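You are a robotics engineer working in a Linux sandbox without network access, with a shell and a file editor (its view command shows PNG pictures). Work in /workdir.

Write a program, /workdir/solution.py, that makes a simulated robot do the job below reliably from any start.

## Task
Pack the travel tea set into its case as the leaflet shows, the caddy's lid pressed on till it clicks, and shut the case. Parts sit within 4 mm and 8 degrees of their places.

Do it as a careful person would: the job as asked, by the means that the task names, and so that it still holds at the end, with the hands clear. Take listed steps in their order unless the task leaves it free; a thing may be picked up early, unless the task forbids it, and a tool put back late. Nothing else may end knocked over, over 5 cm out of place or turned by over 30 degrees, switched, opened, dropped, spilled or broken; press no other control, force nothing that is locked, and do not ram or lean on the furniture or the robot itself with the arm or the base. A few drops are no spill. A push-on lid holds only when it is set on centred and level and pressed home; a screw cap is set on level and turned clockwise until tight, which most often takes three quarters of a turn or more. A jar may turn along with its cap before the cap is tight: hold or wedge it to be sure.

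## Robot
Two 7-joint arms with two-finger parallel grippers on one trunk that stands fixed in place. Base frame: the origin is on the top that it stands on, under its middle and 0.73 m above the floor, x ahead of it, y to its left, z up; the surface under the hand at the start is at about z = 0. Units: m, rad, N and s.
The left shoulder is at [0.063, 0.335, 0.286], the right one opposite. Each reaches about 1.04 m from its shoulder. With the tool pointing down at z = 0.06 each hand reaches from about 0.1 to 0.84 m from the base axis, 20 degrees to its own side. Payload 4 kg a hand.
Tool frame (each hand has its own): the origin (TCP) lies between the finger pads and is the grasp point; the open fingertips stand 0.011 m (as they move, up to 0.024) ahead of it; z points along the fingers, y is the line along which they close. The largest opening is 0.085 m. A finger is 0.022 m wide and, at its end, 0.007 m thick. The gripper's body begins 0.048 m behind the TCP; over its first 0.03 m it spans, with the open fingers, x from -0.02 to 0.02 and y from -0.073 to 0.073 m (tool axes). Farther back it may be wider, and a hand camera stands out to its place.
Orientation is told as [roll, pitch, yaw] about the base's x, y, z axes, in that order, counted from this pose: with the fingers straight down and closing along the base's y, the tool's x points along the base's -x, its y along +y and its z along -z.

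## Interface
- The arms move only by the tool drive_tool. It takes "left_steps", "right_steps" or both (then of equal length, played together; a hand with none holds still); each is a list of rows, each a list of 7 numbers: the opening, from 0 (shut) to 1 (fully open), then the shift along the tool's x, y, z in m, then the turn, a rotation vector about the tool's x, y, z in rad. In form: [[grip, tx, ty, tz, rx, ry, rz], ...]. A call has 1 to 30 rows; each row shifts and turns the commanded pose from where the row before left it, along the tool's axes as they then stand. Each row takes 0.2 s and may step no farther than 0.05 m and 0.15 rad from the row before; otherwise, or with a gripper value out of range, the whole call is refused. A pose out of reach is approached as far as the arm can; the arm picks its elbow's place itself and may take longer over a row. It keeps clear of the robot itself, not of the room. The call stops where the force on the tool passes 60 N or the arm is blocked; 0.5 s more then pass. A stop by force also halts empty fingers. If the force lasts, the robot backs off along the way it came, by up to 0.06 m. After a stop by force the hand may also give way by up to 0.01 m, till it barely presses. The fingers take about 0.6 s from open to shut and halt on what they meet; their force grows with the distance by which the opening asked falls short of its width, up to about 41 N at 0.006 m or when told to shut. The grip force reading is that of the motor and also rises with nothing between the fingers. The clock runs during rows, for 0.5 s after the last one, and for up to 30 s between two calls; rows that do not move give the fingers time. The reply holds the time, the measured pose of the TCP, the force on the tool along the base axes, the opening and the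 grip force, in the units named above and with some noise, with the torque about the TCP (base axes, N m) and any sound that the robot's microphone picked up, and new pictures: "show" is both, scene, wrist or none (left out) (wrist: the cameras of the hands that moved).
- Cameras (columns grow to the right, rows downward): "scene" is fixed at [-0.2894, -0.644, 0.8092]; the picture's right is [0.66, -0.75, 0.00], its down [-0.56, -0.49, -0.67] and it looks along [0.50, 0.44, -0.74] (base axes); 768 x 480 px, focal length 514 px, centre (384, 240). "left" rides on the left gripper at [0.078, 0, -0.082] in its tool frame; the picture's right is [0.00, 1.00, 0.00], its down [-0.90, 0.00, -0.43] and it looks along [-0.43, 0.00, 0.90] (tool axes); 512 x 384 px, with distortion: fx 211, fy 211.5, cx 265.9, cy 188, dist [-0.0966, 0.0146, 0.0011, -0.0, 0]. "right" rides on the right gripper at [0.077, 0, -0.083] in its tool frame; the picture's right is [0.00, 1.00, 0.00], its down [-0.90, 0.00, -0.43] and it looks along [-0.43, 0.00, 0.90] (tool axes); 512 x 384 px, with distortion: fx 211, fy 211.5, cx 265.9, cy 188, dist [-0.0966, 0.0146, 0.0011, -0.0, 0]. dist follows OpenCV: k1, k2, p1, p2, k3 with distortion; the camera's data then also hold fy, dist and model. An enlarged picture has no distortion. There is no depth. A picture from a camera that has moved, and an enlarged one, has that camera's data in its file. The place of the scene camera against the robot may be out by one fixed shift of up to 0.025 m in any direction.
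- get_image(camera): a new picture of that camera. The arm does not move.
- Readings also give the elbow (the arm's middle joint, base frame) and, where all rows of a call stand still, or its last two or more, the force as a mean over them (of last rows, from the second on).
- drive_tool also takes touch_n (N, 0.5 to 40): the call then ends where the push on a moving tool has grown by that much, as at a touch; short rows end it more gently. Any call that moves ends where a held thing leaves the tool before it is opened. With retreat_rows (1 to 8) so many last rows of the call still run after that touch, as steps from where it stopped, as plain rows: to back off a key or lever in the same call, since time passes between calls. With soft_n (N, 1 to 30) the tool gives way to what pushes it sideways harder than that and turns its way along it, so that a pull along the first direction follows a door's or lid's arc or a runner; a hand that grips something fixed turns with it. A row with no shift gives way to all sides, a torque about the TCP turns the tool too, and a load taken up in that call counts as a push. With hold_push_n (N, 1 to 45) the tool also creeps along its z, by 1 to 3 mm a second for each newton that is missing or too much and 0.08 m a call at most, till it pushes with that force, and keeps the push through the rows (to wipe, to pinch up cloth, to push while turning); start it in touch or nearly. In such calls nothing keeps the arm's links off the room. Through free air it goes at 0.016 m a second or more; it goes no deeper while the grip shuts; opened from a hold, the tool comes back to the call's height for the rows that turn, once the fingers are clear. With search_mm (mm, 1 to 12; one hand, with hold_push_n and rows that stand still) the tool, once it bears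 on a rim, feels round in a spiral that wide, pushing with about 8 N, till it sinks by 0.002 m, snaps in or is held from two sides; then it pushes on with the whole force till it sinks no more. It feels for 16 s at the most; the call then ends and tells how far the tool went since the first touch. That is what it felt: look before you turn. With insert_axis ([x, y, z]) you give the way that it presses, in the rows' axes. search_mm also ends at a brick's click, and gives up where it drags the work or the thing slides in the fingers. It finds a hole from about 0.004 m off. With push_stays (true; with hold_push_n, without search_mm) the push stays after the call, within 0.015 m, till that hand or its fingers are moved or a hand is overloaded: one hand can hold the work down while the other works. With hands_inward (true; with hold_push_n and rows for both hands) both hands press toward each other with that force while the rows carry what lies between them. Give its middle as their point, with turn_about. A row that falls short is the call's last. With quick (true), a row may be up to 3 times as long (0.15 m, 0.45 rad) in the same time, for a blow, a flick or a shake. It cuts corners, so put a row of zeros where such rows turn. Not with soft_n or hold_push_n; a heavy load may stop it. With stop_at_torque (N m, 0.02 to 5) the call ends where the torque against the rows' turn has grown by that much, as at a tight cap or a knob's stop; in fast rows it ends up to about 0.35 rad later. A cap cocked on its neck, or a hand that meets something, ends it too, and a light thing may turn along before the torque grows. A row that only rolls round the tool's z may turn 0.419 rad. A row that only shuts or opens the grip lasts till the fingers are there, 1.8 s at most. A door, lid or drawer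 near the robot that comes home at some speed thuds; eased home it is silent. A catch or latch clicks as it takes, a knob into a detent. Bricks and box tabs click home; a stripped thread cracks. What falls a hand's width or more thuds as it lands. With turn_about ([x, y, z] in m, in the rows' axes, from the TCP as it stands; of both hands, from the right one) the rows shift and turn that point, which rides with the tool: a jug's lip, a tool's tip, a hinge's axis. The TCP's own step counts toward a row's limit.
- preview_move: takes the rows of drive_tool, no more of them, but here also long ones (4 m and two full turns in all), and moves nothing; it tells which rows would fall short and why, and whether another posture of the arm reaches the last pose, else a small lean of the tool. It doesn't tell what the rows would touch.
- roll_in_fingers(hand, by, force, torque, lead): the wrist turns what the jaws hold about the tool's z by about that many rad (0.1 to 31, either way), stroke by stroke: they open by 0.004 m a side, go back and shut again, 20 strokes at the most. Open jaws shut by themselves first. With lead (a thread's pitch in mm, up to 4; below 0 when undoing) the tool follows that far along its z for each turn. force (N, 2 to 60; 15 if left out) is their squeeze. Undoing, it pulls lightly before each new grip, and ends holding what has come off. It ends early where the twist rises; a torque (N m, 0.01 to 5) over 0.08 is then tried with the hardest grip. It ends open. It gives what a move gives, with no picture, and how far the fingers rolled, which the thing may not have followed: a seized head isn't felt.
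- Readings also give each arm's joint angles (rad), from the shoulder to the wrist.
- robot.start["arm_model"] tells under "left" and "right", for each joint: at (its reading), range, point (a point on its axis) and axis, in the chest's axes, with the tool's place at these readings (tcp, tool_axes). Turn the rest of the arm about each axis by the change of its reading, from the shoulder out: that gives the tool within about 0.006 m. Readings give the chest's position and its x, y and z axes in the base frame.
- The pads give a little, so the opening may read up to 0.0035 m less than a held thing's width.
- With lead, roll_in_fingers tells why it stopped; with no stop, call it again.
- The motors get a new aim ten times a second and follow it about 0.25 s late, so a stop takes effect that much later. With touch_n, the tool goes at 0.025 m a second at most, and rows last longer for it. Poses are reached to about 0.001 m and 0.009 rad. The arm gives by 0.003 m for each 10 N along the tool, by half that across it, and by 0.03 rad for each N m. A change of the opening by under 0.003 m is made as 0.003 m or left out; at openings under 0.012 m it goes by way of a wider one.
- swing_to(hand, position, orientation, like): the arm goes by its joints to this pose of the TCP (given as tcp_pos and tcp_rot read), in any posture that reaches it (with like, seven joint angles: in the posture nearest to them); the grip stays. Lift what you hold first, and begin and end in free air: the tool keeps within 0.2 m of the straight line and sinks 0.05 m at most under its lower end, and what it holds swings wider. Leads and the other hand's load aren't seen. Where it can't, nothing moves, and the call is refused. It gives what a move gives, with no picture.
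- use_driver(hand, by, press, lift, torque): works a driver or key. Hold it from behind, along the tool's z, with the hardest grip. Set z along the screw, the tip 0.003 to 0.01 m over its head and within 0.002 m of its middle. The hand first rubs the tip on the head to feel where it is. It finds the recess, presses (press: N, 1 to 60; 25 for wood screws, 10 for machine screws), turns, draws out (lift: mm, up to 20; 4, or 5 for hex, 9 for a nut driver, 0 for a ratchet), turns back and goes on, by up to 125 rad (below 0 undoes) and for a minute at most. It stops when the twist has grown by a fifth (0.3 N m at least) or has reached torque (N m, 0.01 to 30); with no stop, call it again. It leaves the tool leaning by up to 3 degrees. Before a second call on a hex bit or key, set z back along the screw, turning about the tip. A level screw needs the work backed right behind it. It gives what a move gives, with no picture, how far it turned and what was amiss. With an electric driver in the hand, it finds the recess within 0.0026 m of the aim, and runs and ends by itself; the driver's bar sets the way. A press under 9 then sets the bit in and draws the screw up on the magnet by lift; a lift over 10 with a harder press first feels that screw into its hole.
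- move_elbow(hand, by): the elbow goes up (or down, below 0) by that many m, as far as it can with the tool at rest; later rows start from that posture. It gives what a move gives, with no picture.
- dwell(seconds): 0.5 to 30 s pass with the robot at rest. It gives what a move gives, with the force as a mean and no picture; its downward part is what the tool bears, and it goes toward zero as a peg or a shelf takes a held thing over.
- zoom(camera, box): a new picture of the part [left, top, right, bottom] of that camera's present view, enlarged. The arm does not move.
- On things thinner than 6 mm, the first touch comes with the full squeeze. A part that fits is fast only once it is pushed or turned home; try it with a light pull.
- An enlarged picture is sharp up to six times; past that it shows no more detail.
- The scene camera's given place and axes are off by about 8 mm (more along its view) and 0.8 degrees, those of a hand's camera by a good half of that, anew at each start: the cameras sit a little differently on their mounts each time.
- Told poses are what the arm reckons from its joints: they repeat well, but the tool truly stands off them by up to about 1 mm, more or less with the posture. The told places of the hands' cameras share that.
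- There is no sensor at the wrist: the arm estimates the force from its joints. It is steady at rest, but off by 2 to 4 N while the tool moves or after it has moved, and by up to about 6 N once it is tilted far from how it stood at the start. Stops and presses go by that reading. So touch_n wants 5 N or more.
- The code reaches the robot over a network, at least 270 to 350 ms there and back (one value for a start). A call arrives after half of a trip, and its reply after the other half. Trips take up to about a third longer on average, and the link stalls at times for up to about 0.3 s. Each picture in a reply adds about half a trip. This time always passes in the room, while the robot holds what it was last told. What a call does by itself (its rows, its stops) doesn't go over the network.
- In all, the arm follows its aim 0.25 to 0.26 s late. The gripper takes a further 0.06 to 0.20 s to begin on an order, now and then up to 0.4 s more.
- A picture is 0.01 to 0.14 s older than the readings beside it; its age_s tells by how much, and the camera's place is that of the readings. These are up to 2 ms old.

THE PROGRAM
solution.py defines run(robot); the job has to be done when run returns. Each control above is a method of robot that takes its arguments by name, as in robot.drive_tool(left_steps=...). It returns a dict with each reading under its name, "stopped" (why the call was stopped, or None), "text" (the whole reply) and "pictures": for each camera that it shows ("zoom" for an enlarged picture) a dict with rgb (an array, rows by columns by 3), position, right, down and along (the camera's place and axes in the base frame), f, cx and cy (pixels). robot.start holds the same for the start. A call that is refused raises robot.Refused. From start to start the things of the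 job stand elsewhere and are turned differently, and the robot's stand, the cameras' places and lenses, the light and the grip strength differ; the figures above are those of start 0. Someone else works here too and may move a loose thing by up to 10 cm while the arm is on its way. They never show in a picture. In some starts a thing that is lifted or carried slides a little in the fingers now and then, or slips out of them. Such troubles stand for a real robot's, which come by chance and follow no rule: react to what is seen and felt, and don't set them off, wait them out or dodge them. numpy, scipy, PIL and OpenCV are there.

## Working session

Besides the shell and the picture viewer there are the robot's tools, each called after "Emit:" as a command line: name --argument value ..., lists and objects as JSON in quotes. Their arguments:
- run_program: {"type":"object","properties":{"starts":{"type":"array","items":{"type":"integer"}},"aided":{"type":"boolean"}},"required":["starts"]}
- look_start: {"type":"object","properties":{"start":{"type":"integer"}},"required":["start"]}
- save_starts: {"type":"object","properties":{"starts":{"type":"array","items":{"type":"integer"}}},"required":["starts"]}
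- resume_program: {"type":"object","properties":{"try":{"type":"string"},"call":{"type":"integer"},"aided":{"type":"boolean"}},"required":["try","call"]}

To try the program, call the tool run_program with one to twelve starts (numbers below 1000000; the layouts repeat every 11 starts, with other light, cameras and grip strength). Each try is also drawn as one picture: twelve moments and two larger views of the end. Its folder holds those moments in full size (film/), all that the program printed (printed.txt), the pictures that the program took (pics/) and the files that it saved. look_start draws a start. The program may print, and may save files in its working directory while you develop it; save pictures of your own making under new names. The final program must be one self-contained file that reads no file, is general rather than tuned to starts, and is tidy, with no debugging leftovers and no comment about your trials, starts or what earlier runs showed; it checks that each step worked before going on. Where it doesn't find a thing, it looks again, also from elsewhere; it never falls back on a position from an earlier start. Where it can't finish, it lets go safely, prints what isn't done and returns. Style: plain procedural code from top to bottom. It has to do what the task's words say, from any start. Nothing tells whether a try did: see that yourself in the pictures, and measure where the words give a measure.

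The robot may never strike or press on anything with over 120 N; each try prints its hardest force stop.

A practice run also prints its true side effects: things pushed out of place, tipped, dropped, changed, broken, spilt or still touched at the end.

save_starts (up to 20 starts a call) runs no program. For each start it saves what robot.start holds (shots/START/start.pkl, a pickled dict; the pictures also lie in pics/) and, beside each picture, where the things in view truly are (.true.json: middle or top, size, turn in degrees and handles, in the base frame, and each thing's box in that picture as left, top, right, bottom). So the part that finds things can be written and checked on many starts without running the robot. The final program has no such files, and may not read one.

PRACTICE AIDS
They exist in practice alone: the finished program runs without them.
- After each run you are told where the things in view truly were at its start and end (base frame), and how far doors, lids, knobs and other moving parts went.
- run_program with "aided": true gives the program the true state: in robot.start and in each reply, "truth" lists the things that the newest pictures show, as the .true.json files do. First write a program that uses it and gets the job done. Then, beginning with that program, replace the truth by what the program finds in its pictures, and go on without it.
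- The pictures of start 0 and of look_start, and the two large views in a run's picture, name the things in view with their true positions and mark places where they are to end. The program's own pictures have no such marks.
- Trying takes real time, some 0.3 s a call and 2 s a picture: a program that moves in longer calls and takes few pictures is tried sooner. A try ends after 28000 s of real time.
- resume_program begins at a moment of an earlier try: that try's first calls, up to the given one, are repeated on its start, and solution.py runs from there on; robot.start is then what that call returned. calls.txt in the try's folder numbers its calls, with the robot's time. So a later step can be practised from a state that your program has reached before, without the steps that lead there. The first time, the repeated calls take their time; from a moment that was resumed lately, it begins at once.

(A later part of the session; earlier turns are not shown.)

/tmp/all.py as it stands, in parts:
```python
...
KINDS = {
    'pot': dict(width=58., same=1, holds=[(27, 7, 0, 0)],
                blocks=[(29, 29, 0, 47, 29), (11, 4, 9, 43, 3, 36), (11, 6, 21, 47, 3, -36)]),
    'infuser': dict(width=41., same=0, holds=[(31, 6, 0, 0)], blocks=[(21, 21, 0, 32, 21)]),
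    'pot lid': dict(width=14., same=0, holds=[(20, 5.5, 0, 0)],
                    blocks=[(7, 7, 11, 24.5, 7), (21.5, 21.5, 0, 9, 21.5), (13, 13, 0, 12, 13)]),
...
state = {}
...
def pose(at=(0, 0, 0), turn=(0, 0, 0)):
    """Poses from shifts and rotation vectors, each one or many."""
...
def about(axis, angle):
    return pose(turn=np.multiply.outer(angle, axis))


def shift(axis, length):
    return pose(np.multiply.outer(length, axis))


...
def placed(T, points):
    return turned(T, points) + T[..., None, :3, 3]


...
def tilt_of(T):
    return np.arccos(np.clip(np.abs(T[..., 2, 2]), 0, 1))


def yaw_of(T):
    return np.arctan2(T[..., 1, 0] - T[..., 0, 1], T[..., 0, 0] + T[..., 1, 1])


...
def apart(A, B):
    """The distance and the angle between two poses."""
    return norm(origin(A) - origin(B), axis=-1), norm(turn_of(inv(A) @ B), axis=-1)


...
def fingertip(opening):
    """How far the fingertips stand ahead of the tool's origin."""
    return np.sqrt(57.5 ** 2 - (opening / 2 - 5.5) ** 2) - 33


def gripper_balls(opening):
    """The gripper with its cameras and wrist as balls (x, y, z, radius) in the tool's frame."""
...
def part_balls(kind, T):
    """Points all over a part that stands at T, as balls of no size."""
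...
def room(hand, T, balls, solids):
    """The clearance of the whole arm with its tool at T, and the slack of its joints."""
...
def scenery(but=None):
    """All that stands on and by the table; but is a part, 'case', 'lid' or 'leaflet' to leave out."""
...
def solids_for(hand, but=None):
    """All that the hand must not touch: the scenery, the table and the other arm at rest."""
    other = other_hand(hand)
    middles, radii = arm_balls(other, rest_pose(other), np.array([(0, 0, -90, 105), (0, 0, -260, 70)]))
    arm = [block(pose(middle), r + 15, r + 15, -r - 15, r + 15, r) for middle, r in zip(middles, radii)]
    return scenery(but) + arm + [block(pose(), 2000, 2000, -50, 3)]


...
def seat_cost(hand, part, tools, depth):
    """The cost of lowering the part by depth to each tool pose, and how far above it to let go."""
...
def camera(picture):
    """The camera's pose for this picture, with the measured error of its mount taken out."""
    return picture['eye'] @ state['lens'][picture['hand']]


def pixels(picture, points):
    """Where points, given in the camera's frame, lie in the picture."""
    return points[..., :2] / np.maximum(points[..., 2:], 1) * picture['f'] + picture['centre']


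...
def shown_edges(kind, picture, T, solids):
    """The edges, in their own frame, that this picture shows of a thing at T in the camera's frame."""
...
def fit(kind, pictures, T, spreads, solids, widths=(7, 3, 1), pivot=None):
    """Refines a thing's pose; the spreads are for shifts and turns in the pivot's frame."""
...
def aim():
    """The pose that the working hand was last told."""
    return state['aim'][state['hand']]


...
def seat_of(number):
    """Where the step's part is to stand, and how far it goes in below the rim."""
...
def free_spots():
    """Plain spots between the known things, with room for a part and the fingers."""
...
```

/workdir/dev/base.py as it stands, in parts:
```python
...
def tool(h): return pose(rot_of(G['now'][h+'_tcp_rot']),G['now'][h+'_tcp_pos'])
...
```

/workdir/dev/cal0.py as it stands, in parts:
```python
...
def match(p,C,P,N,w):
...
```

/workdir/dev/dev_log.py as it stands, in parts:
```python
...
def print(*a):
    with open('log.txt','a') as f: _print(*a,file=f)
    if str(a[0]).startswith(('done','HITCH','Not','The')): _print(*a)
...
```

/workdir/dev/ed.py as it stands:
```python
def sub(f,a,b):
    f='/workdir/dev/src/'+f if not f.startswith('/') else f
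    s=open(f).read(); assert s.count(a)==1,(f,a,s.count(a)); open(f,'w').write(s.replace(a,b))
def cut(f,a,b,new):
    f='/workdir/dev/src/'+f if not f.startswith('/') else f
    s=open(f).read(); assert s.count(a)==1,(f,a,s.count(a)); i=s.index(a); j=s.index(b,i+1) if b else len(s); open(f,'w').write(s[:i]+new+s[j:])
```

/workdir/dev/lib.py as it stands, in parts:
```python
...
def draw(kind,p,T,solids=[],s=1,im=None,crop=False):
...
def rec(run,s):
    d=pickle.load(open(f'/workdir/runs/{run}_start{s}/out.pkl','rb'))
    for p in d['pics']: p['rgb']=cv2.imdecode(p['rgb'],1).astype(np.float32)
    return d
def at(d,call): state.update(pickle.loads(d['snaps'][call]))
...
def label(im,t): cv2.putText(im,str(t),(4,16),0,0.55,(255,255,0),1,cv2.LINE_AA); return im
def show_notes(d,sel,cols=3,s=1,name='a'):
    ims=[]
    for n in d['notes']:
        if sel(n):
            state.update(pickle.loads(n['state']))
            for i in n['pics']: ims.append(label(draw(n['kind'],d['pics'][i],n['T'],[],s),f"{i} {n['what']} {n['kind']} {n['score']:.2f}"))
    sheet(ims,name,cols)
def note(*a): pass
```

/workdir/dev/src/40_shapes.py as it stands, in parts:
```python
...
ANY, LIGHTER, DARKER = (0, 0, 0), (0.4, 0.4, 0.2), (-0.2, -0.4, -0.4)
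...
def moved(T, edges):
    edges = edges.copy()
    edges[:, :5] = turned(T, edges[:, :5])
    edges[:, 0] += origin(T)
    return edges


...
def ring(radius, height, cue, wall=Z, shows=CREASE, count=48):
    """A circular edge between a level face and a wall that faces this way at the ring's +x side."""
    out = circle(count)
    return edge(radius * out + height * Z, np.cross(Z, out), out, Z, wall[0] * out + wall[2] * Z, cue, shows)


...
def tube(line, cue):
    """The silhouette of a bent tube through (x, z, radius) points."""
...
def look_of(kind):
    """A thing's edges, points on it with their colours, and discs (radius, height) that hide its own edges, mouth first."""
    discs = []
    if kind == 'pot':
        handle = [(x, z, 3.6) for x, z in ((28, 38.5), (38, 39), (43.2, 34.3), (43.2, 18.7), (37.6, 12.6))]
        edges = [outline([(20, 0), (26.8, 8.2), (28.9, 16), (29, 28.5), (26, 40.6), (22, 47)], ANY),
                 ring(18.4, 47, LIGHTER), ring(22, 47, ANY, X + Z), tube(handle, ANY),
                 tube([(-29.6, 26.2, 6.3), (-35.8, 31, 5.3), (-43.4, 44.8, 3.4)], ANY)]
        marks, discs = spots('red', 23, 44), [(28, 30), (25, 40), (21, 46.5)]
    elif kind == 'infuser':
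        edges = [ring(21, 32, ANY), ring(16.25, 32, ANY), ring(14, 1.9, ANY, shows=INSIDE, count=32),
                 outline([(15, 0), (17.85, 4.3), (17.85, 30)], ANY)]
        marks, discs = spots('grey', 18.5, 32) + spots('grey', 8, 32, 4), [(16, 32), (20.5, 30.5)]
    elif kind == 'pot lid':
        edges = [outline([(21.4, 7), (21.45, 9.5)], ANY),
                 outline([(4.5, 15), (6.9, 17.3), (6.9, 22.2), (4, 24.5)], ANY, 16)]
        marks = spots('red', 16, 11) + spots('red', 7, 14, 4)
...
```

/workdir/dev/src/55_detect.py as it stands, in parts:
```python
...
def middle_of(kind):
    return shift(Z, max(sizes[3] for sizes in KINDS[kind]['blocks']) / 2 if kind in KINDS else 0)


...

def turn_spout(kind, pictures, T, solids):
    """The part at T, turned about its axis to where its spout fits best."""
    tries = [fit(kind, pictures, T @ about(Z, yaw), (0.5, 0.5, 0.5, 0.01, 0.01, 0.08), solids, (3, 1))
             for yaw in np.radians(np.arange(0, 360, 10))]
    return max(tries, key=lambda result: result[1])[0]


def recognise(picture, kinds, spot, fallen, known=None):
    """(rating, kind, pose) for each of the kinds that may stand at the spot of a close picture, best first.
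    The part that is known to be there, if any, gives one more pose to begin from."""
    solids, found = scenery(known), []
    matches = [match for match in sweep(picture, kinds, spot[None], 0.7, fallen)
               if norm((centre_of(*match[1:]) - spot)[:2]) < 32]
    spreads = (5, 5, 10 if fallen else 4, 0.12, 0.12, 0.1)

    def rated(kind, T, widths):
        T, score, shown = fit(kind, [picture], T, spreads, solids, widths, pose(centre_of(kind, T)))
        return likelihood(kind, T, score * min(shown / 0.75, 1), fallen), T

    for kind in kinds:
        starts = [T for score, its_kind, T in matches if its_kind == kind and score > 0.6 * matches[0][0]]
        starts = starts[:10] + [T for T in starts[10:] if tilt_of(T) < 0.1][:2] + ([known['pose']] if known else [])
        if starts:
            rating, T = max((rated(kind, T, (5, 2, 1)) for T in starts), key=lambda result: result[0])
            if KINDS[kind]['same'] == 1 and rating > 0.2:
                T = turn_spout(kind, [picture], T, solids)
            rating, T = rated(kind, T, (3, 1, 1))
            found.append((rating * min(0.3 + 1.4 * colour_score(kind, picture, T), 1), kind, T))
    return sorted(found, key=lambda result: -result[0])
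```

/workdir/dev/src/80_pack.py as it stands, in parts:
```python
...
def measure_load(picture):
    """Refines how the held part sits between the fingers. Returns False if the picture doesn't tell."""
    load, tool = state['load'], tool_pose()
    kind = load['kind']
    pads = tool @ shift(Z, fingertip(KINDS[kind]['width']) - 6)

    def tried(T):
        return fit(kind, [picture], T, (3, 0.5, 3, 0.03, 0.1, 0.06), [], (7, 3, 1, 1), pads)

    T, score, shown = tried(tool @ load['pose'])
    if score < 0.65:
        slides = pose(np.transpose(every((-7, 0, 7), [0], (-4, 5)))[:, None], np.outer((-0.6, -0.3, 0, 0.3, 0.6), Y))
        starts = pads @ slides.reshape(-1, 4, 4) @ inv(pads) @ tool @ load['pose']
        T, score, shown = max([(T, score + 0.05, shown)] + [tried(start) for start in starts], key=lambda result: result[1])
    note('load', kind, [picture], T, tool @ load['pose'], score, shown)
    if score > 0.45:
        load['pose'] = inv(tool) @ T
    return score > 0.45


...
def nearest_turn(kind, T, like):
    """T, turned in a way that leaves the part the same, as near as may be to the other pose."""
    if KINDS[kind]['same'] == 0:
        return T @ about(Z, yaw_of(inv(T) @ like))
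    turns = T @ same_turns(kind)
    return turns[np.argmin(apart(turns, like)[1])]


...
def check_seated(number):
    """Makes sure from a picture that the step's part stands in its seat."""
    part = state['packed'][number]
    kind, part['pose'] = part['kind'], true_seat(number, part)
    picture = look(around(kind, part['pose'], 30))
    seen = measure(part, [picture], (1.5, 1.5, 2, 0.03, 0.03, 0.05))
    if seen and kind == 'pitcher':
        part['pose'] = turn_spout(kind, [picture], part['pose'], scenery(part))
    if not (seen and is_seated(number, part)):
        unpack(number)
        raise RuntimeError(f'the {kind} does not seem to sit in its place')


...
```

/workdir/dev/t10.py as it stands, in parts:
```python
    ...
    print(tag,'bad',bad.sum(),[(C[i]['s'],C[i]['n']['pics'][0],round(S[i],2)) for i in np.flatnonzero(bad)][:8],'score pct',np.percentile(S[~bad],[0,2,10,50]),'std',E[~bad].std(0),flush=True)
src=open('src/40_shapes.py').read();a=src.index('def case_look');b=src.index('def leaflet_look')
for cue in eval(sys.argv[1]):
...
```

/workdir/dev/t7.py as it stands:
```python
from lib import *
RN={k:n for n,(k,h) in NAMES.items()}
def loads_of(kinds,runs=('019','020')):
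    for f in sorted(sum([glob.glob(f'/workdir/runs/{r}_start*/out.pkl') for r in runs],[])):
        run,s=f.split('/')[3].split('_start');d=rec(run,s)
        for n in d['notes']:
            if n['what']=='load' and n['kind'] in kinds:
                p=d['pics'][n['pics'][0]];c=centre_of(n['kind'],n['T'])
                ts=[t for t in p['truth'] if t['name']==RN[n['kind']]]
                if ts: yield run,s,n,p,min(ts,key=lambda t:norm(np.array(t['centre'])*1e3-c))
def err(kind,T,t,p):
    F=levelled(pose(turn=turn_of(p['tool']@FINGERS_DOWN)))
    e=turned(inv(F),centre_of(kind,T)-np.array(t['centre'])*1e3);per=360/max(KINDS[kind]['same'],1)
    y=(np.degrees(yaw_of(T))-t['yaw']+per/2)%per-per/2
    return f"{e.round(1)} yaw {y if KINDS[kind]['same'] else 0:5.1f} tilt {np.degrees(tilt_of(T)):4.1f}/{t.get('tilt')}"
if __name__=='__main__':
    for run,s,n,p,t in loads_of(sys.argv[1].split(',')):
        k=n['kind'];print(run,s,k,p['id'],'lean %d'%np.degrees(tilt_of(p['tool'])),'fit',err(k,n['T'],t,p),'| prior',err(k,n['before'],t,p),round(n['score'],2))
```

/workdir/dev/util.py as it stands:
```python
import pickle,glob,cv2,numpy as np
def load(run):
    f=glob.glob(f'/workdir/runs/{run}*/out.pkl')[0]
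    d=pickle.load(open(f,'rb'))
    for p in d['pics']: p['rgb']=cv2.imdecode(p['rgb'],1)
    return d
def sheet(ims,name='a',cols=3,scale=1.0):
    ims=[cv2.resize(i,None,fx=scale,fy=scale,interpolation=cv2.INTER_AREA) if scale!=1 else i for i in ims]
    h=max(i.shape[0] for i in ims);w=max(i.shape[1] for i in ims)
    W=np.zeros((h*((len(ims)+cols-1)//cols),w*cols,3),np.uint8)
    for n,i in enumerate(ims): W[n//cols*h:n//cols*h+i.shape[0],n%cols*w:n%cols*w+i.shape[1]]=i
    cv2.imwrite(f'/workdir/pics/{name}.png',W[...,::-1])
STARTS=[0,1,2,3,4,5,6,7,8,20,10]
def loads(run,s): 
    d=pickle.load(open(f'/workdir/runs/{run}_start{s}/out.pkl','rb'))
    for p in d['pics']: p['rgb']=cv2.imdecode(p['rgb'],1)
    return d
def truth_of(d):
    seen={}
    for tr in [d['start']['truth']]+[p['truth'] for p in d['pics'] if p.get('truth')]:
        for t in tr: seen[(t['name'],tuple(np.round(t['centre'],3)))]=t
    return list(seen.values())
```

```bash
cd /workdir/dev; cat > t11.py <<'E'
from lib import *
d=rec('020',16);at(d,151)
state['now']={'right_opening':0.057}
hand=state['hand'];load=state['load'];print(hand,load['pose'])
T=aim();balls=np.vstack([gripper_balls(57),part_balls('pot',load['pose'])])
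print('room',room(hand,T,balls,solids_for(hand)),room(hand,T,gripper_balls(57),solids_for(hand)))
spots=free_spots();print(len(spots),len(state['plain']))
seat,depth=seat_of(0)
turns = about(Z, yaw_of(seat) + np.arange(24) * np.pi / 12)
for spot in spots[:10]:
    places=pose(spot)@turns
    costs = seat_cost(state['hand'], load, places @ inv(load['pose']), 8)[0]
    print(spot,costs.min())
print(np.degrees(tilt_of(load['pose'])))
show_notes(d,lambda n:n['what']=='load' and n['pics'][0]<=52,3,1,'a')
E
python t11.py; python t7.py pot,pitcher
```

```text
right [[-0.92 -0.26  0.28 -2.68]
 [-0.26  0.96  0.01 -0.1 ]
 [-0.28 -0.06 -0.96 40.01]
 [ 0.    0.    0.    1.  ]]
room (array(14.04), array(-0.24)) (array(14.04), array(-0.24))
8 177
[240. 120.   8.] 0.0
[280.  40.   8.] 0.0
[280.  80.   8.] 0.0
[280. 120.   8.] 0.0
[240. 160.   8.] 0.0
[160. 280.   0.] inf
[ 240. -520.    8.] 0.24088406734622536
[ 280. -520.    8.] 0.12585291159355066
16.51621231988243
019 11 pot 53 lean 0 fit [0.8 0.7 0.2] yaw  -0.1 tilt  0.6/0 | prior [0.8 0.2 0.3] yaw  -0.0 tilt  0.2/0 0.9
019 11 pitcher 68 lean 7 fit [ 0.5 -0.1 -0.2] yaw  -0.6 tilt  0.1/0 | prior [ 0.9  0.1 -0.2] yaw  -0.7 tilt  0.2/0 0.73
019 11 pitcher 69 lean 7 fit [-0.1  0.2 -0. ] yaw  -1.5 tilt  0.4/1 | prior [ 1.3 -0.3  0.4] yaw  -3.3 tilt  0.3/1 0.62
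019 11 pitcher 72 lean 8 fit [-1.1  1.1  0.8] yaw  -0.2 tilt  0.5/1 | prior [-1.   0.4  0.9] yaw   0.6 tilt  0.4/1 0.87
019 12 pot 39 lean 8 fit [-2.2  0.4  0.3] yaw   0.0 tilt  0.3/1 | prior [-0.7  0.8  0. ] yaw  -0.2 tilt  0.3/1 0.86
019 12 pitcher 55 lean 39 fit [ 0.  -0.1  0. ] yaw   1.1 tilt  0.0/0 | prior [-0.1  0.5  0.3] yaw   0.2 tilt  0.0/0 0.78
019 12 pitcher 56 lean 39 fit [-0.8 -0.4  0.5] yaw   1.0 tilt  0.1/0 | prior [ 0.1 -0.7  0.3] yaw   1.7 tilt  0.1/0 0.78
019 12 pitcher 59 lean 0 fit [1.5 0.2 0.6] yaw  -0.5 tilt  0.3/0 | prior [-0.6 -0.1  0.2] yaw  -0.5 tilt  0.3/0 0.74
019 13 pot 41 lean 0 fit [-1.4 -0.8  0.2] yaw   0.2 tilt  0.0/0 | prior [-1.  -0.5 -0.4] yaw  -0.2 tilt  0.2/0 0.92
019 15 pot 39 lean 0 fit [ 1.8 -0.7  0.4] yaw  -0.7 tilt  0.0/0 | prior [ 1.5 -0.6  0.4] yaw  -0.0 tilt  0.1/0 0.86
019 15 pitcher 54 lean 7 fit [-0.2 -0.   0.9] yaw   0.4 tilt  0.2/0 | prior [-0.9  0.   0.8] yaw  -0.0 tilt  0.2/0 0.81
019 16 pot 55 lean 7 fit [-1.5  0.9  0.8] yaw   0.2 tilt  0.1/0 | prior [0.1 0.5 0.7] yaw   0.3 tilt  0.2/0 0.91
019 16 pitcher 82 lean 7 fit [ 0.1 -0.7  0.9] yaw   0.2 tilt  0.4/1 | prior [ 0.3 -0.2  0.7] yaw   3.0 tilt  0.3/1 0.85
019 17 pot 45 lean 7 fit [-1.5  0.6 -0.3] yaw  -0.2 tilt  0.2/0 | prior [-0.3  1.  -0.1] yaw   0.0 tilt  0.2/0 0.91
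019 18 pot 52 lean 0 fit [-1.1  1.3  0.5] yaw   0.5 tilt  0.2/0 | prior [-1.6 -0.2  0.4] yaw   0.3 tilt  0.2/0 0.91
019 18 pitcher 67 lean 0 fit [-0.3 -0.6 -0.2] yaw   0.3 tilt  0.3/0 | prior [-0.8  0.2 -0. ] yaw   0.9 tilt  0.3/0 0.82
019 19 pot 55 lean 7 fit [-0.8 -0.7  1.6] yaw   0.3 tilt  0.2/0 | prior [-0.5 -0.4  1.5] yaw   0.2 tilt  0.2/0 0.91
019 19 pitcher 82 lean 24 fit [-0.9  1.2  1.6] yaw   0.9 tilt  0.7/1 | prior [-0.5  2.2  1.1] yaw   0.2 tilt  0.7/1 0.81
019 21 pot 43 lean 0 fit [ 1.8  1.6 -0.2] yaw  -0.3 tilt  0.1/0 | prior [ 2.2  0.8 -0.1] yaw  -0.4 tilt  0.2/0 0.87
019 21 pitcher 58 lean 0 fit [-0.   0.7 -0.1] yaw   0.8 tilt  0.6/1 | prior [ 0.7 -0.5 -0. ] yaw   5.5 tilt  0.5/1 0.85
020 11 pot 58 lean 0 fit [-0.   1.  -0.2] yaw   0.3 tilt  0.6/0 | prior [0.2 0.2 0. ] yaw   0.0 tilt  0.2/0 0.9
020 11 pitcher 73 lean 7 fit [ 0.9 -0.5 -0.1] yaw  -0.6 tilt  0.0/0 | prior [ 1.1  0.1 -0.3] yaw  -0.4 tilt  0.2/0 0.73
020 11 pitcher 74 lean 7 fit [-0.9 -0.2 -0.5] yaw   0.2 tilt  0.2/0 | prior [ 0.3 -0.8 -0.2] yaw  -0.3 tilt  0.3/0 0.67
020 11 pitcher 81 lean 8 fit [-0.6  0.7  0.8] yaw  -0.4 tilt  0.0/0 | prior [-0.8  0.  -0.1] yaw   0.5 tilt  0.2/0 0.86
020 14 pot 53 lean 8 fit [-1.2 -0.4  0.1] yaw  -0.4 tilt  0.3/0 | prior [-0.5  0.1  0.4] yaw  -0.4 tilt  0.2/0 0.88
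020 14 pitcher 68 lean 31 fit [-0.2  0.7  1.1] yaw  -0.2 tilt  0.3/0 | prior [1.2 0.9 1. ] yaw  -0.5 tilt  0.2/0 0.73
020 16 pot 44 lean 7 fit [-1.9  0.8  0.6] yaw  15.0 tilt  0.9/1 | prior [0.8 0.8 1.8] yaw  13.0 tilt  0.2/1 0.9
020 16 pot 46 lean 8 fit [-1.4  1.3  0.5] yaw  14.7 tilt 12.0/12 | prior [-1.8  1.2  1. ] yaw  17.2 tilt  0.2/12 0.82
020 16 pot 48 lean 4 fit [-2.   0.7  0.3] yaw   9.6 tilt 12.5/13 | prior [-2.3  0.4 -0.1] yaw  15.3 tilt  0.4/13 0.82
020 16 pot 50 lean 15 fit [-1.7  0.7  0.4] yaw   7.8 tilt  1.3/1 | prior [-2.2  1.1  0.9] yaw   9.2 tilt  0.8/1 0.84
020 16 pot 52 lean 15 fit [-2.   0.8  0.3] yaw  -0.3 tilt  1.5/1 | prior [-1.5  0.6  0.4] yaw   8.0 tilt  1.6/1 0.9
020 16 pot 53 lean 15 fit [-1.9  0.8  0.2] yaw  -0.3 tilt  1.6/1 | prior [-2.   0.8  0.3] yaw  -0.3 tilt  1.5/1 0.91
020 16 pot 54 lean 15 fit [-1.9  0.8  0.2] yaw  -0.4 tilt  1.6/1 | prior [-1.9  0.8  0.2] yaw  -0.3 tilt  1.6/1 0.89
020 16 pot 55 lean 15 fit [-2.   0.9  0.3] yaw  -0.3 tilt  1.5/1 | prior [-1.9  0.8  0.2] yaw  -0.4 tilt  1.6/1 0.91
020 16 pot 56 lean 15 fit [-1.9  0.8  0.2] yaw  -0.3 tilt  1.5/1 | prior [-2.   0.9  0.3] yaw  -0.3 tilt  1.5/1 0.9
020 16 pot 57 lean 15 fit [-1.9  0.8  0.2] yaw  -0.3 tilt  1.6/1 | prior [-1.9  0.8  0.2] yaw  -0.3 tilt  1.5/1 0.9
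020 16 pot 58 lean 15 fit [-1.9  0.8  0.2] yaw  -0.3 tilt  1.6/1 | prior [-1.9  0.8  0.2] yaw  -0.3 tilt  1.6/1 0.91
020 16 pot 59 lean 15 fit [-1.9  0.8  0.2] yaw  -0.4 tilt  1.6/1 | prior [-1.9  0.8  0.2] yaw  -0.3 tilt  1.6/1 0.9
020 17 pot 38 lean 8 fit [-2.3  1.2  0.1] yaw  -0.2 tilt  0.4/0 | prior [-1.1  1.4 -0.4] yaw  -0.1 tilt  0.4/0 0.9
020 17 pitcher 53 lean 39 fit [ 0.5  1.5 -0.1] yaw  -0.7 tilt  0.2/0 | prior [ 1.   0.8 -0.3] yaw  -0.0 tilt  0.0/0 0.82
020 19 pot 52 lean 0 fit [-0.4 -0.5  0.5] yaw  -0.6 tilt  0.2/1 | prior [-0.5 -0.8  0.5] yaw  -1.0 tilt  0.2/1 0.85
020 19 pitcher 70 lean 24 fit [-1.8  1.5  0.9] yaw  -2.5 tilt  0.3/1 | prior [-1.9  1.3  0.8] yaw  -4.6 tilt  0.1/1 0.81
020 20 pot 40 lean 8 fit [-1.5  0.1 -0. ] yaw  -0.1 tilt  0.2/0 | prior [-1.9 -0.1 -0.2] yaw  -0.1 tilt  0.0/0 0.91
020 20 pitcher 55 lean 0 fit [-0.6  1.2  0.5] yaw  -0.5 tilt  0.1/0 | prior [-0.1  0.   0.4] yaw  -0.2 tilt  0.2/0 0.85
020 21 pot 41 lean 0 fit [ 1.8  1.2 -0.4] yaw  -0.2 tilt  0.2/0 | prior [ 1.9 -0.  -0.7] yaw  -0.3 tilt  0.1/0 0.89
020 21 pitcher 60 lean 0 fit [-0.1  1.3 -0.6] yaw   0.2 tilt  0.2/0 | prior [ 0.   0.6 -0.8] yaw   0.7 tilt  0.3/0 0.86
020 31 pot 40 lean 8 fit [-1.6  0.5  0.5] yaw  -0.2 tilt  0.2/0 | prior [-1.4  0.6  0.2] yaw  -0.4 tilt  0.0/0 0.91
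```

View /workdir/pics/a.png

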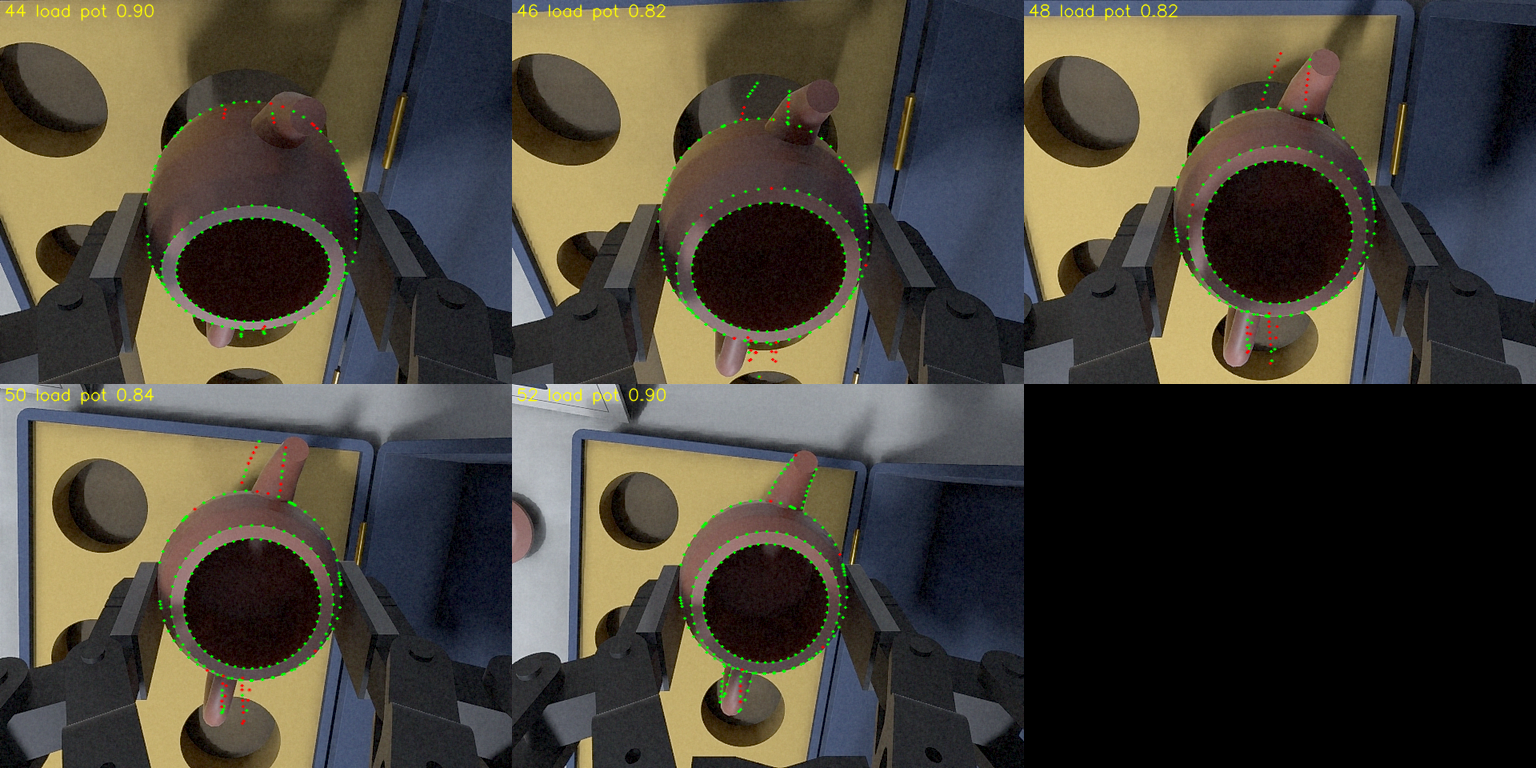

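```bash
cd /workdir/dev; cat > t12.py <<'E'
from t7 import *
import re
for f in sorted(sum([glob.glob(f'/workdir/runs/{r}_start*/log.txt') for r in ('019','020')],[])):
    out=[];first=False;n=0
    for l in open(f):
        if l.startswith('FETCH'): first=True
        if l.strip().startswith('measure') and first==True: first=2;n+=1
        m=re.match(r'\s+load (.*) #(\d+) pic \[\d+\] \[(.*?)\] \[(.*?)\] score (\S+)',l)
        if m and first==2:
            first=False;a=np.array(m[3].split(),float);b=np.array(m[4].split(),float)
            if norm(a)>2.2 or norm(b)>4: out.append(f'{n}:{m[1]} {norm(a):.1f}mm {norm(b):.0f}deg')
        if 'HITCH' in l and ('slipped' in l or 'not where' in l): out.append(f'{n}:'+l.strip()[6:])
    print(f.split('/')[3],n,out)
E
python t12.py; grep -n -B12 -A6 -i "slip\|left the tool\|leaves" ../runs/020_start31/texts.txt | cut -c1-220 | head -60
```

```text
019_start11 7 []
019_start12 13 ['5:pitcher 2.3mm 0deg']
019_start13 2 ['2:#111 a part slipped out of the fingers']
019_start15 11 []
019_start16 5 []
019_start17 2 []
019_start18 11 []
019_start19 14 ['0:#96 the pot is not where it was', '11:#376 the case is not where it was', '14:#495 the case is not where it was', '14:#544 the case is not where it was']
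019_start21 12 ['4:pitcher 1.3mm 5deg']
019_start31 0 []
020_start11 14 []
020_start14 11 ['0:#35 the case is not where it was']
020_start16 1 ['1:pot 3.0mm 2deg']
020_start17 11 []
020_start19 12 ['11:scoop 2.3mm 1deg']
020_start20 11 ['10:cup 2.7mm 4deg']
020_start21 12 ['3:infuser 2.7mm 2deg', '10:cup 2.2mm 3deg']
020_start31 2 ['2:#117 a part slipped out of the fingers']
875-left joints allow a turn about the tool's z of: [4.712, -3.142]
876-#117 drive_tool {"left_steps": 11}
877-time_s: 237.4
878-left_tcp_pos: [0.4309, 0.2223, 0.0991]
879-left_tcp_rot: [-0.028, -0.306, -2.878]
880-left_wrist_force: [-0.2, -0.3, 1.3]
881-left_moment: [0.13, 0.01, -0.08]
882-left_opening: 0.0
883-left_finger_force: 21.5
884-left_joint angles: [0.419, 0.663, 0.344, 1.738, -0.33, 1.098, -0.171]
885-left_elbow: [0.301, 0.229, 0.616]
886-left joints allow a turn about the tool's z of: [4.712, -3.665]
887:stopped in row 8 (left hand): the held thing left the tool; the commanded pose is now the measured one
888-#118 drive_tool {"left_steps": 10}
889-time_s: 240.4
890-left_tcp_pos: [0.4086, 0.312, 0.4306]
891-left_tcp_rot: [-0.269, 0.002, 2.71]
892-left_wrist_force: [-0.2, -0.7, 1.7]
893-left_moment: [0.05, -0.1, -0.11]
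```

```bash
cd /workdir/dev; python - <<'E'
from ed import *
sub('40_shapes.py',"""                 tube([(-29.6, 26.2, 6.3), (-35.8, 31, 5.3), (-43.4, 44.8, 3.4)], ANY)]
""","""                 tube([(-29.6, 26.2, 6.3), (-35.8, 31, 5.3), (-43.4, 44.8, 3.4)], ANY),
                 moved(pose((-43.4, 0, 44.8), -0.5 * Y), ring(3.4, 0, ANY, count=12))]
""")
E
cat > t13.py <<'E'
from t7 import *
# check the spout tip on loads with right yaw
ims=[]
for run,s,n,p,t in loads_of(['pot']):
    state.update(pickle.loads(n['state']))
    if len(ims)<12 and (s!='16' or p['id'] in(52,55)):
        im=draw('pot',p,n['T'],[],3);u=(pixels(p,placed(inv(camera(p))@n['T'],np.array([[-43.4,0,44.8]])))[0]*3).astype(int)
        im=cv2.warpAffine(im,np.array([[1.,0,150-u[0]],[0,1,150-u[1]]]),(300,300));ims.append(label(im,f'{run} {s}'))
sheet(ims,'a',4)
E
python t13.py
```

```text
(no output)
```

View /workdir/pics/a.png

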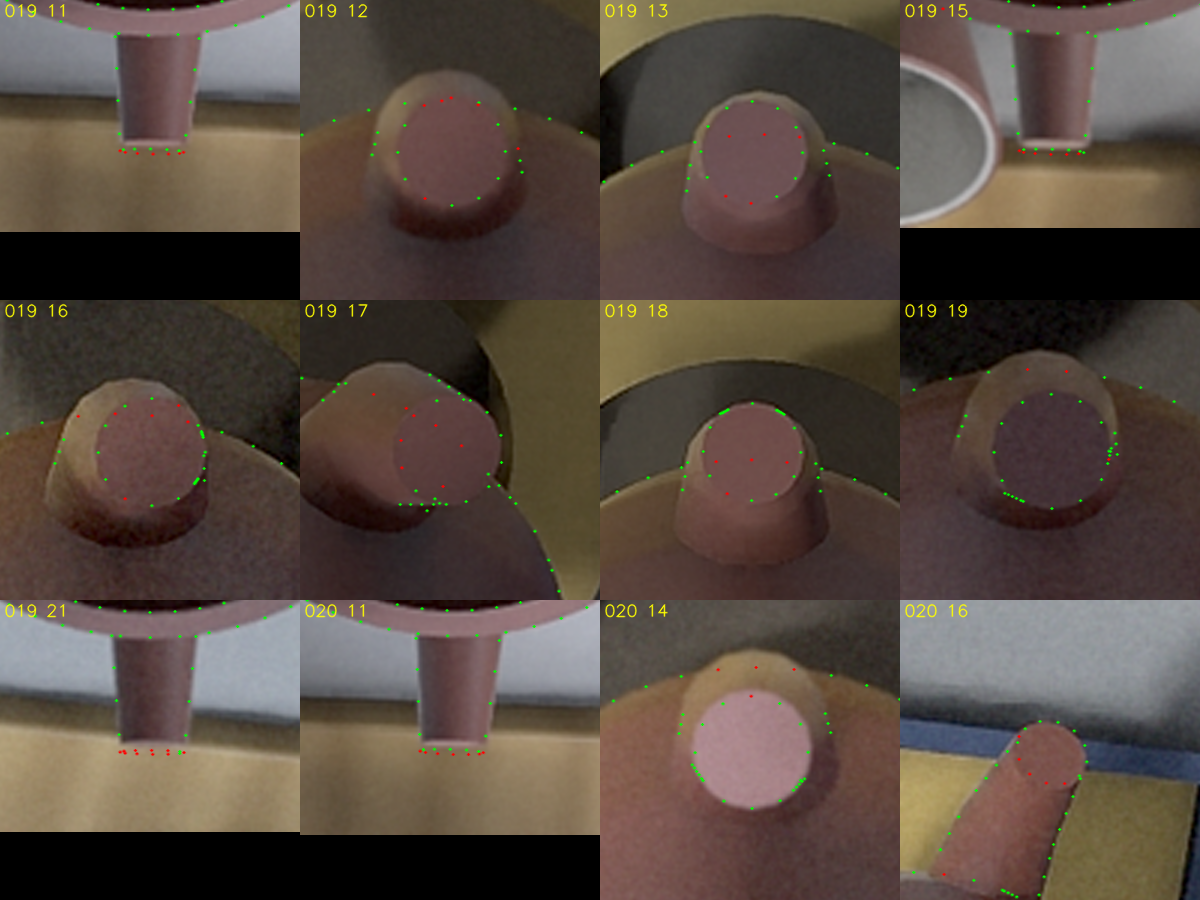

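```bash
cd /workdir/dev; python - <<'E'
from ed import *
sub('40_shapes.py',"(-43.4, 44.8, 3.4)], ANY)","(-43.1, 44.7, 3.4)], ANY)")
sub('40_shapes.py',"pose((-43.4, 0, 44.8), -0.5 * Y)","pose((-43.1, 0, 44.7), -0.5 * Y)")
cut('55_detect.py',"def turn_spout(","def recognise(",'''def turn_spout(kind, picture, T, solids, span=180):
    """The part at T, turned about its axis, by that many degrees at most, to where its spout fits best."""
    if KINDS[kind]['same'] != 1:
        return T
    tries = [fit(kind, [picture], T @ about(Z, yaw), (0.5, 0.5, 0.5, 0.01, 0.01, 0.08), solids, (3, 1))
             for yaw in np.radians(np.arange(-span, span + 1, 9))]
    return max(tries, key=lambda result: result[1] - 0.01 * (apart(result[0], T)[1] > 0.1))[0]


''')
sub('55_detect.py',"""            if KINDS[kind]['same'] == 1 and rating > 0.2:
                T = turn_spout(kind, [picture], T, solids)
            rating, T = rated(kind, T, (3, 1, 1))""","""            rating, T = rated(kind, turn_spout(kind, picture, T, solids) if rating > 0.2 else T, (3, 1, 1))""")
sub('80_pack.py',"""    if seen and kind == 'pitcher':
        part['pose'] = turn_spout(kind, [picture], part['pose'], scenery(part))
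""","""    part['pose'] = turn_spout(kind, picture, part['pose'], scenery(part))
""")
sub('80_pack.py',"""    note('load', kind, [picture], T, tool @ load['pose'], score, shown)
    if score > 0.45:
        load['pose'] = inv(tool) @ T""","""    if KINDS[kind]['same'] == 1:
        T, score, shown = tried(turn_spout(kind, picture, T, [], 45))
    note('load', kind, [picture], T, tool @ load['pose'], score, shown)
    if score > 0.45:
        load['pose'] = inv(tool) @ T""")
E
cat > t14.py <<'E'
from t7 import *
import lib
rng=np.random.default_rng(1);R={}
t0=time.time()
for run,s,n,p,t in loads_of(sys.argv[1].split(',')):
    k=n['kind']
    if s=='16' and p['id']>52: continue
    state.update(pickle.loads(n['state']));tool=p['tool'];lib.tool_pose=lambda:tool
    pads=tool@shift(Z,fingertip(KINDS[k]['width'])-6)
    def one(prior):
        state['load']=dict(kind=k,pose=inv(tool)@prior);ok=measure_load(p);return tool@state['load']['pose'],ok
    ref,_=one(n['before']);out=[]
    for i in range(3):
        d=pose(rng.uniform(-1,1,3)*[6,0,6],rng.uniform(-1,1,3)*[0,0.35,0])
        T,ok=one(pads@d@inv(pads)@ref@about(Z,rng.uniform(-.45,.45)*(KINDS[k]['same']==1)))
        T=nearest_turn(k,T,ref);a,b=apart(T@middle_of(k),ref@middle_of(k));R.setdefault(k,[]).append((a,np.degrees(b)))
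        if a>0.8 or b>0.05: out.append(f'{a:.1f}mm {np.degrees(b):.0f}deg {ok}')
    y=err(k,ref,t,p)
    if out or abs(float(y.split('yaw')[1].split()[0]))>2: print(run,s,k,p['id'],'lean %d'%np.degrees(tilt_of(tool)),y,out)
for k,v in R.items(): v=np.array(v);print(k,len(v),np.percentile(v,[50,90],axis=0).T.round(2).tolist(),'bad',((v[:,0]>0.8)|(v[:,1]>3)).sum())
print(time.time()-t0)
E
python t14.py pot,pitcher
```

```text
019 11 pitcher 69 lean 7 [-0.   0.3 -0. ] yaw   2.6 tilt  0.6/1 []
019 12 pitcher 55 lean 39 [ 0.  -0.1  0. ] yaw  -0.9 tilt  0.0/0 ['0.0mm 5deg True', '0.0mm 6deg True', '0.0mm 5deg True']
019 12 pitcher 56 lean 39 [-0.8 -0.4  0.5] yaw   6.1 tilt  0.2/0 ['0.0mm 12deg True', '0.0mm 8deg True']
019 17 pot 45 lean 7 [-1.5  0.6 -0.2] yaw  -0.1 tilt  0.2/0 ['0.1mm 71deg True']
020 17 pot 38 lean 8 [-2.3  1.2  0.1] yaw  -0.0 tilt  0.5/0 ['0.1mm 67deg True']
020 17 pitcher 53 lean 39 [ 0.5  1.5 -0.1] yaw   1.2 tilt  0.2/0 ['0.1mm 15deg True', '0.1mm 15deg True', '0.1mm 15deg True']
020 21 pot 41 lean 0 [ 1.7  1.2 -0.4] yaw  -0.1 tilt  0.2/0 ['0.1mm 77deg True']
pot 60 [[0.0, 0.02], [0.0, 0.18]] bad 3
pitcher 54 [[0.0, 0.02], [0.03, 5.65]] bad 8
56.02717185020447
```

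```bash
cd /workdir/dev; cat > t15.py <<'E'
from t7 import *
for run,s,n,p,t in loads_of(['pot','pitcher']):
    k=n['kind']
    if (run,s,p['id']) not in [('019','11',69),('019','12',55),('019','12',56),('020','17',53),('020','17',38),('020','21',41),('020','16',44),('019','21',58),('020','14',68),('020','19',70),('020','20',55)]: continue
    state.update(pickle.loads(n['state']));T=n['T']@about(Z,np.radians(t['yaw'])-yaw_of(n['T']))
    o=[]
    for yaw in np.radians([-70,-45,-27,-18,-9,0,9,18,27,45,70]):
        F,sc,sh=fit(k,[p],T@about(Z,yaw),(0.5,0.5,0.5,0.01,0.01,0.08),[],(3,1))
        c=len(shown_edges(k,p,inv(camera(p))@F,[])[0]);o.append('%d:%.2f/%.0f'%(np.degrees(yaw_of(inv(T)@F)),sc,(sc-0.5)*c))
    print(run,s,k,p['id'],' '.join(o))
E
python t15.py
```

```text
019 11 pitcher 69 -75:0.57/10 -46:0.53/4 -21:0.57/11 -13:0.58/13 -1:0.57/11 0:0.60/16 5:0.59/14 19:0.57/12 23:0.59/14 40:0.59/14 67:0.57/11
019 12 pitcher 55 -73:0.74/36 -46:0.72/34 -23:0.72/36 -14:0.76/42 -6:0.76/43 0:0.76/43 6:0.75/40 14:0.76/42 22:0.75/40 42:0.71/34 65:0.72/35
019 12 pitcher 56 -70:0.76/40 -45:0.72/37 -24:0.74/40 -13:0.76/43 -6:0.77/45 0:0.79/47 6:0.78/46 18:0.75/42 26:0.75/40 43:0.74/39 65:0.75/39
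019 21 pitcher 58 -70:0.75/36 -42:0.72/35 -29:0.73/37 -9:0.74/37 0:0.84/54 0:0.85/55 0:0.85/56 17:0.75/39 18:0.75/38 40:0.71/33 70:0.73/34
020 14 pitcher 68 -68:0.70/31 -46:0.70/31 -26:0.70/32 -17:0.68/29 -2:0.71/34 0:0.73/37 2:0.72/36 12:0.67/28 24:0.68/30 37:0.66/27 70:0.68/28
020 16 pot 44 -74:0.90/66 -43:0.84/63 -29:0.82/65 -14:0.83/66 -8:0.83/65 0:0.90/77 5:0.84/66 20:0.87/69 24:0.82/62 44:0.82/62 69:0.82/60
020 17 pot 38 -67:0.89/63 -44:0.82/59 -27:0.78/55 -20:0.80/59 -12:0.79/55 0:0.88/72 8:0.81/60 22:0.80/58 26:0.80/57 44:0.79/56 70:0.82/61
020 17 pitcher 53 -69:0.79/48 -43:0.80/50 -24:0.79/48 -12:0.80/50 -4:0.82/53 0:0.82/52 9:0.83/52 16:0.84/53 17:0.83/52 44:0.79/45 68:0.79/45
020 19 pitcher 70 -69:0.74/38 -47:0.71/35 -23:0.73/37 -14:0.72/36 -2:0.81/51 0:0.80/49 0:0.80/49 17:0.72/36 21:0.72/35 43:0.72/35 67:0.72/34
020 20 pitcher 55 -74:0.74/37 -43:0.72/34 -20:0.75/40 -17:0.75/39 0:0.84/54 0:0.86/57 0:0.85/56 15:0.75/39 23:0.72/36 49:0.72/34 72:0.74/36
020 21 pot 41 -73:0.84/62 -41:0.76/52 -28:0.79/59 -17:0.78/56 -6:0.79/59 0:0.85/72 10:0.83/67 18:0.81/62 25:0.79/59 47:0.78/56 64:0.82/59
```

```bash
cd /workdir/dev; python - <<'E'
from ed import *
cut('55_detect.py',"def turn_spout(","def recognise(",'''def turn_spout(kind, picture, T, solids, span=180):
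    """The part at T, turned about its axis, by that many degrees at most, if its spout clearly fits better so."""
    def evidence(yaw):
        S, score, _ = fit(kind, [picture], T @ about(Z, yaw), (0.5, 0.5, 0.5, 0.01, 0.01, 0.08), solids, (3, 1))
        count = len(shown_edges(kind, picture, inv(camera(picture)) @ S, solids)[0])
        return (score - 0.5) * count + 4.5 * (yaw == 0), S

    if KINDS[kind]['same'] != 1:
        return T
    return max(map(evidence, np.radians(np.arange(-span, span + 1, 9))), key=lambda result: result[0])[1]


''')
sub('55_detect.py',"""            rating, T = rated(kind, turn_spout(""","""            T = T @ about(Z, yaw_of(inv(T) @ known['pose'])) if known and KINDS[kind]['same'] == 1 else T
            rating, T = rated(kind, turn_spout(""")
E
python t14.py pot,pitcher;  python t14.py "infuser,pot lid,caddy,caddy lid,cup,scoop" | tail -40
```

```text
019 11 pitcher 69 lean 7 [-0.   0.3 -0. ] yaw   2.6 tilt  0.6/1 ['0.1mm 15deg True']
019 12 pitcher 55 lean 39 [ 0.  -0.1  0. ] yaw  -0.9 tilt  0.0/0 ['0.0mm 5deg True', '0.0mm 6deg True', '0.0mm 5deg True']
019 12 pitcher 56 lean 39 [-0.8 -0.4  0.5] yaw   1.0 tilt  0.1/0 ['0.0mm 4deg True', '0.0mm 7deg True']
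020 11 pitcher 74 lean 7 [-0.9 -0.2 -0.4] yaw   0.6 tilt  0.1/0 ['0.1mm 19deg True']
020 17 pitcher 53 lean 39 [ 0.5  1.5 -0.1] yaw   1.2 tilt  0.2/0 ['0.0mm 7deg True', '0.0mm 3deg True', '0.1mm 16deg True']
020 19 pot 52 lean 0 [-0.4 -0.5  0.4] yaw  -0.5 tilt  0.2/1 ['0.1mm 19deg True', '0.1mm 20deg True']
pot 60 [[0.0, 0.02], [0.0, 0.04]] bad 2
pitcher 54 [[0.01, 0.03], [0.05, 5.65]] bad 10
51.41166043281555
019 12 scoop 95 lean 15 [-0.7  0.1 -0.2] yaw   0.6 tilt  0.7/1 ['1.7mm 1deg True', '1.9mm 1deg True']
019 15 scoop 92 lean 32 [ 1.3 -0.7 -0.1] yaw   0.2 tilt  0.6/1 ['2.6mm 1deg True', '3.2mm 2deg True']
019 18 caddy lid 77 lean 7 [0.8 0.3 0.1] yaw   0.0 tilt  1.1/3 ['1.0mm 1deg True']
019 18 cup 97 lean 32 [0.2 0.7 0.8] yaw   0.0 tilt  0.5/1 ['9.1mm 43deg True']
019 18 scoop 102 lean 7 [ 1.3  1.4 -0.7] yaw   0.0 tilt  0.7/1 ['1.6mm 4deg True']
019 21 pot lid 53 lean 0 [-0.9 -0.2  0.1] yaw   0.0 tilt  0.3/0 ['2.3mm 6deg True']
019 21 caddy 63 lean 8 [0.6 1.1 0.2] yaw   0.0 tilt  0.1/0 ['1.3mm 3deg True']
019 21 scoop 105 lean 0 [ 0.3  0.3 -0.1] yaw   0.0 tilt  1.1/1 ['8.7mm 11deg True', '0.9mm 1deg True']
020 11 caddy 86 lean 32 [-0.1  0.2  0. ] yaw   0.0 tilt  0.9/1 ['9.5mm 8deg True']
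020 11 scoop 121 lean 41 [ 1.2  0.5 -0.5] yaw  -0.0 tilt  0.5/1 ['2.0mm 3deg True']
020 11 scoop 125 lean 41 [ 0.8  0.1 -0.2] yaw   0.1 tilt  1.1/1 ['4.5mm 1deg True']
020 14 scoop 105 lean 39 [1.1 0.2 0.9] yaw   0.2 tilt  0.8/1 ['3.6mm 1deg True', '3.0mm 1deg True']
020 17 pot lid 48 lean 0 [-0.7  0.3 -0.5] yaw   0.0 tilt  0.8/1 ['3.0mm 6deg True']
020 17 scoop 89 lean 24 [-0.2 -0.1  0.1] yaw  -0.1 tilt  1.4/2 ['2.5mm 1deg True']
020 19 pot lid 65 lean 0 [-0.4 -1.  -0.2] yaw   0.0 tilt  0.5/0 ['1.3mm 4deg True']
020 19 scoop 106 lean 0 [-1.4  0.3  1.2] yaw  -0.1 tilt  1.2/0 ['5.1mm 4deg True', '1.0mm 2deg True', '1.2mm 2deg True']
020 19 scoop 108 lean 1 [-1.7  0.2  0.7] yaw  -0.3 tilt  3.1/3 ['7.4mm 1deg True']
020 21 caddy 65 lean 7 [ 0.7  0.9 -0. ] yaw   0.0 tilt  0.4/0 ['2.8mm 9deg True']
020 21 caddy lid 70 lean 2 [0.2 0.5 0.6] yaw   0.0 tilt  1.2/2 ['3.0mm 24deg True']
infuser 57 [[0.03, 0.08], [0.04, 0.09]] bad 0
pot lid 36 [[0.1, 0.56], [0.35, 1.03]] bad 3
caddy 39 [[0.03, 0.11], [0.01, 0.11]] bad 3
caddy lid 36 [[0.06, 0.24], [0.11, 0.91]] bad 2
cup 135 [[0.04, 0.09], [0.03, 0.06]] bad 1
scoop 75 [[0.11, 2.53], [0.16, 1.41]] bad 16
41.93240809440613
```

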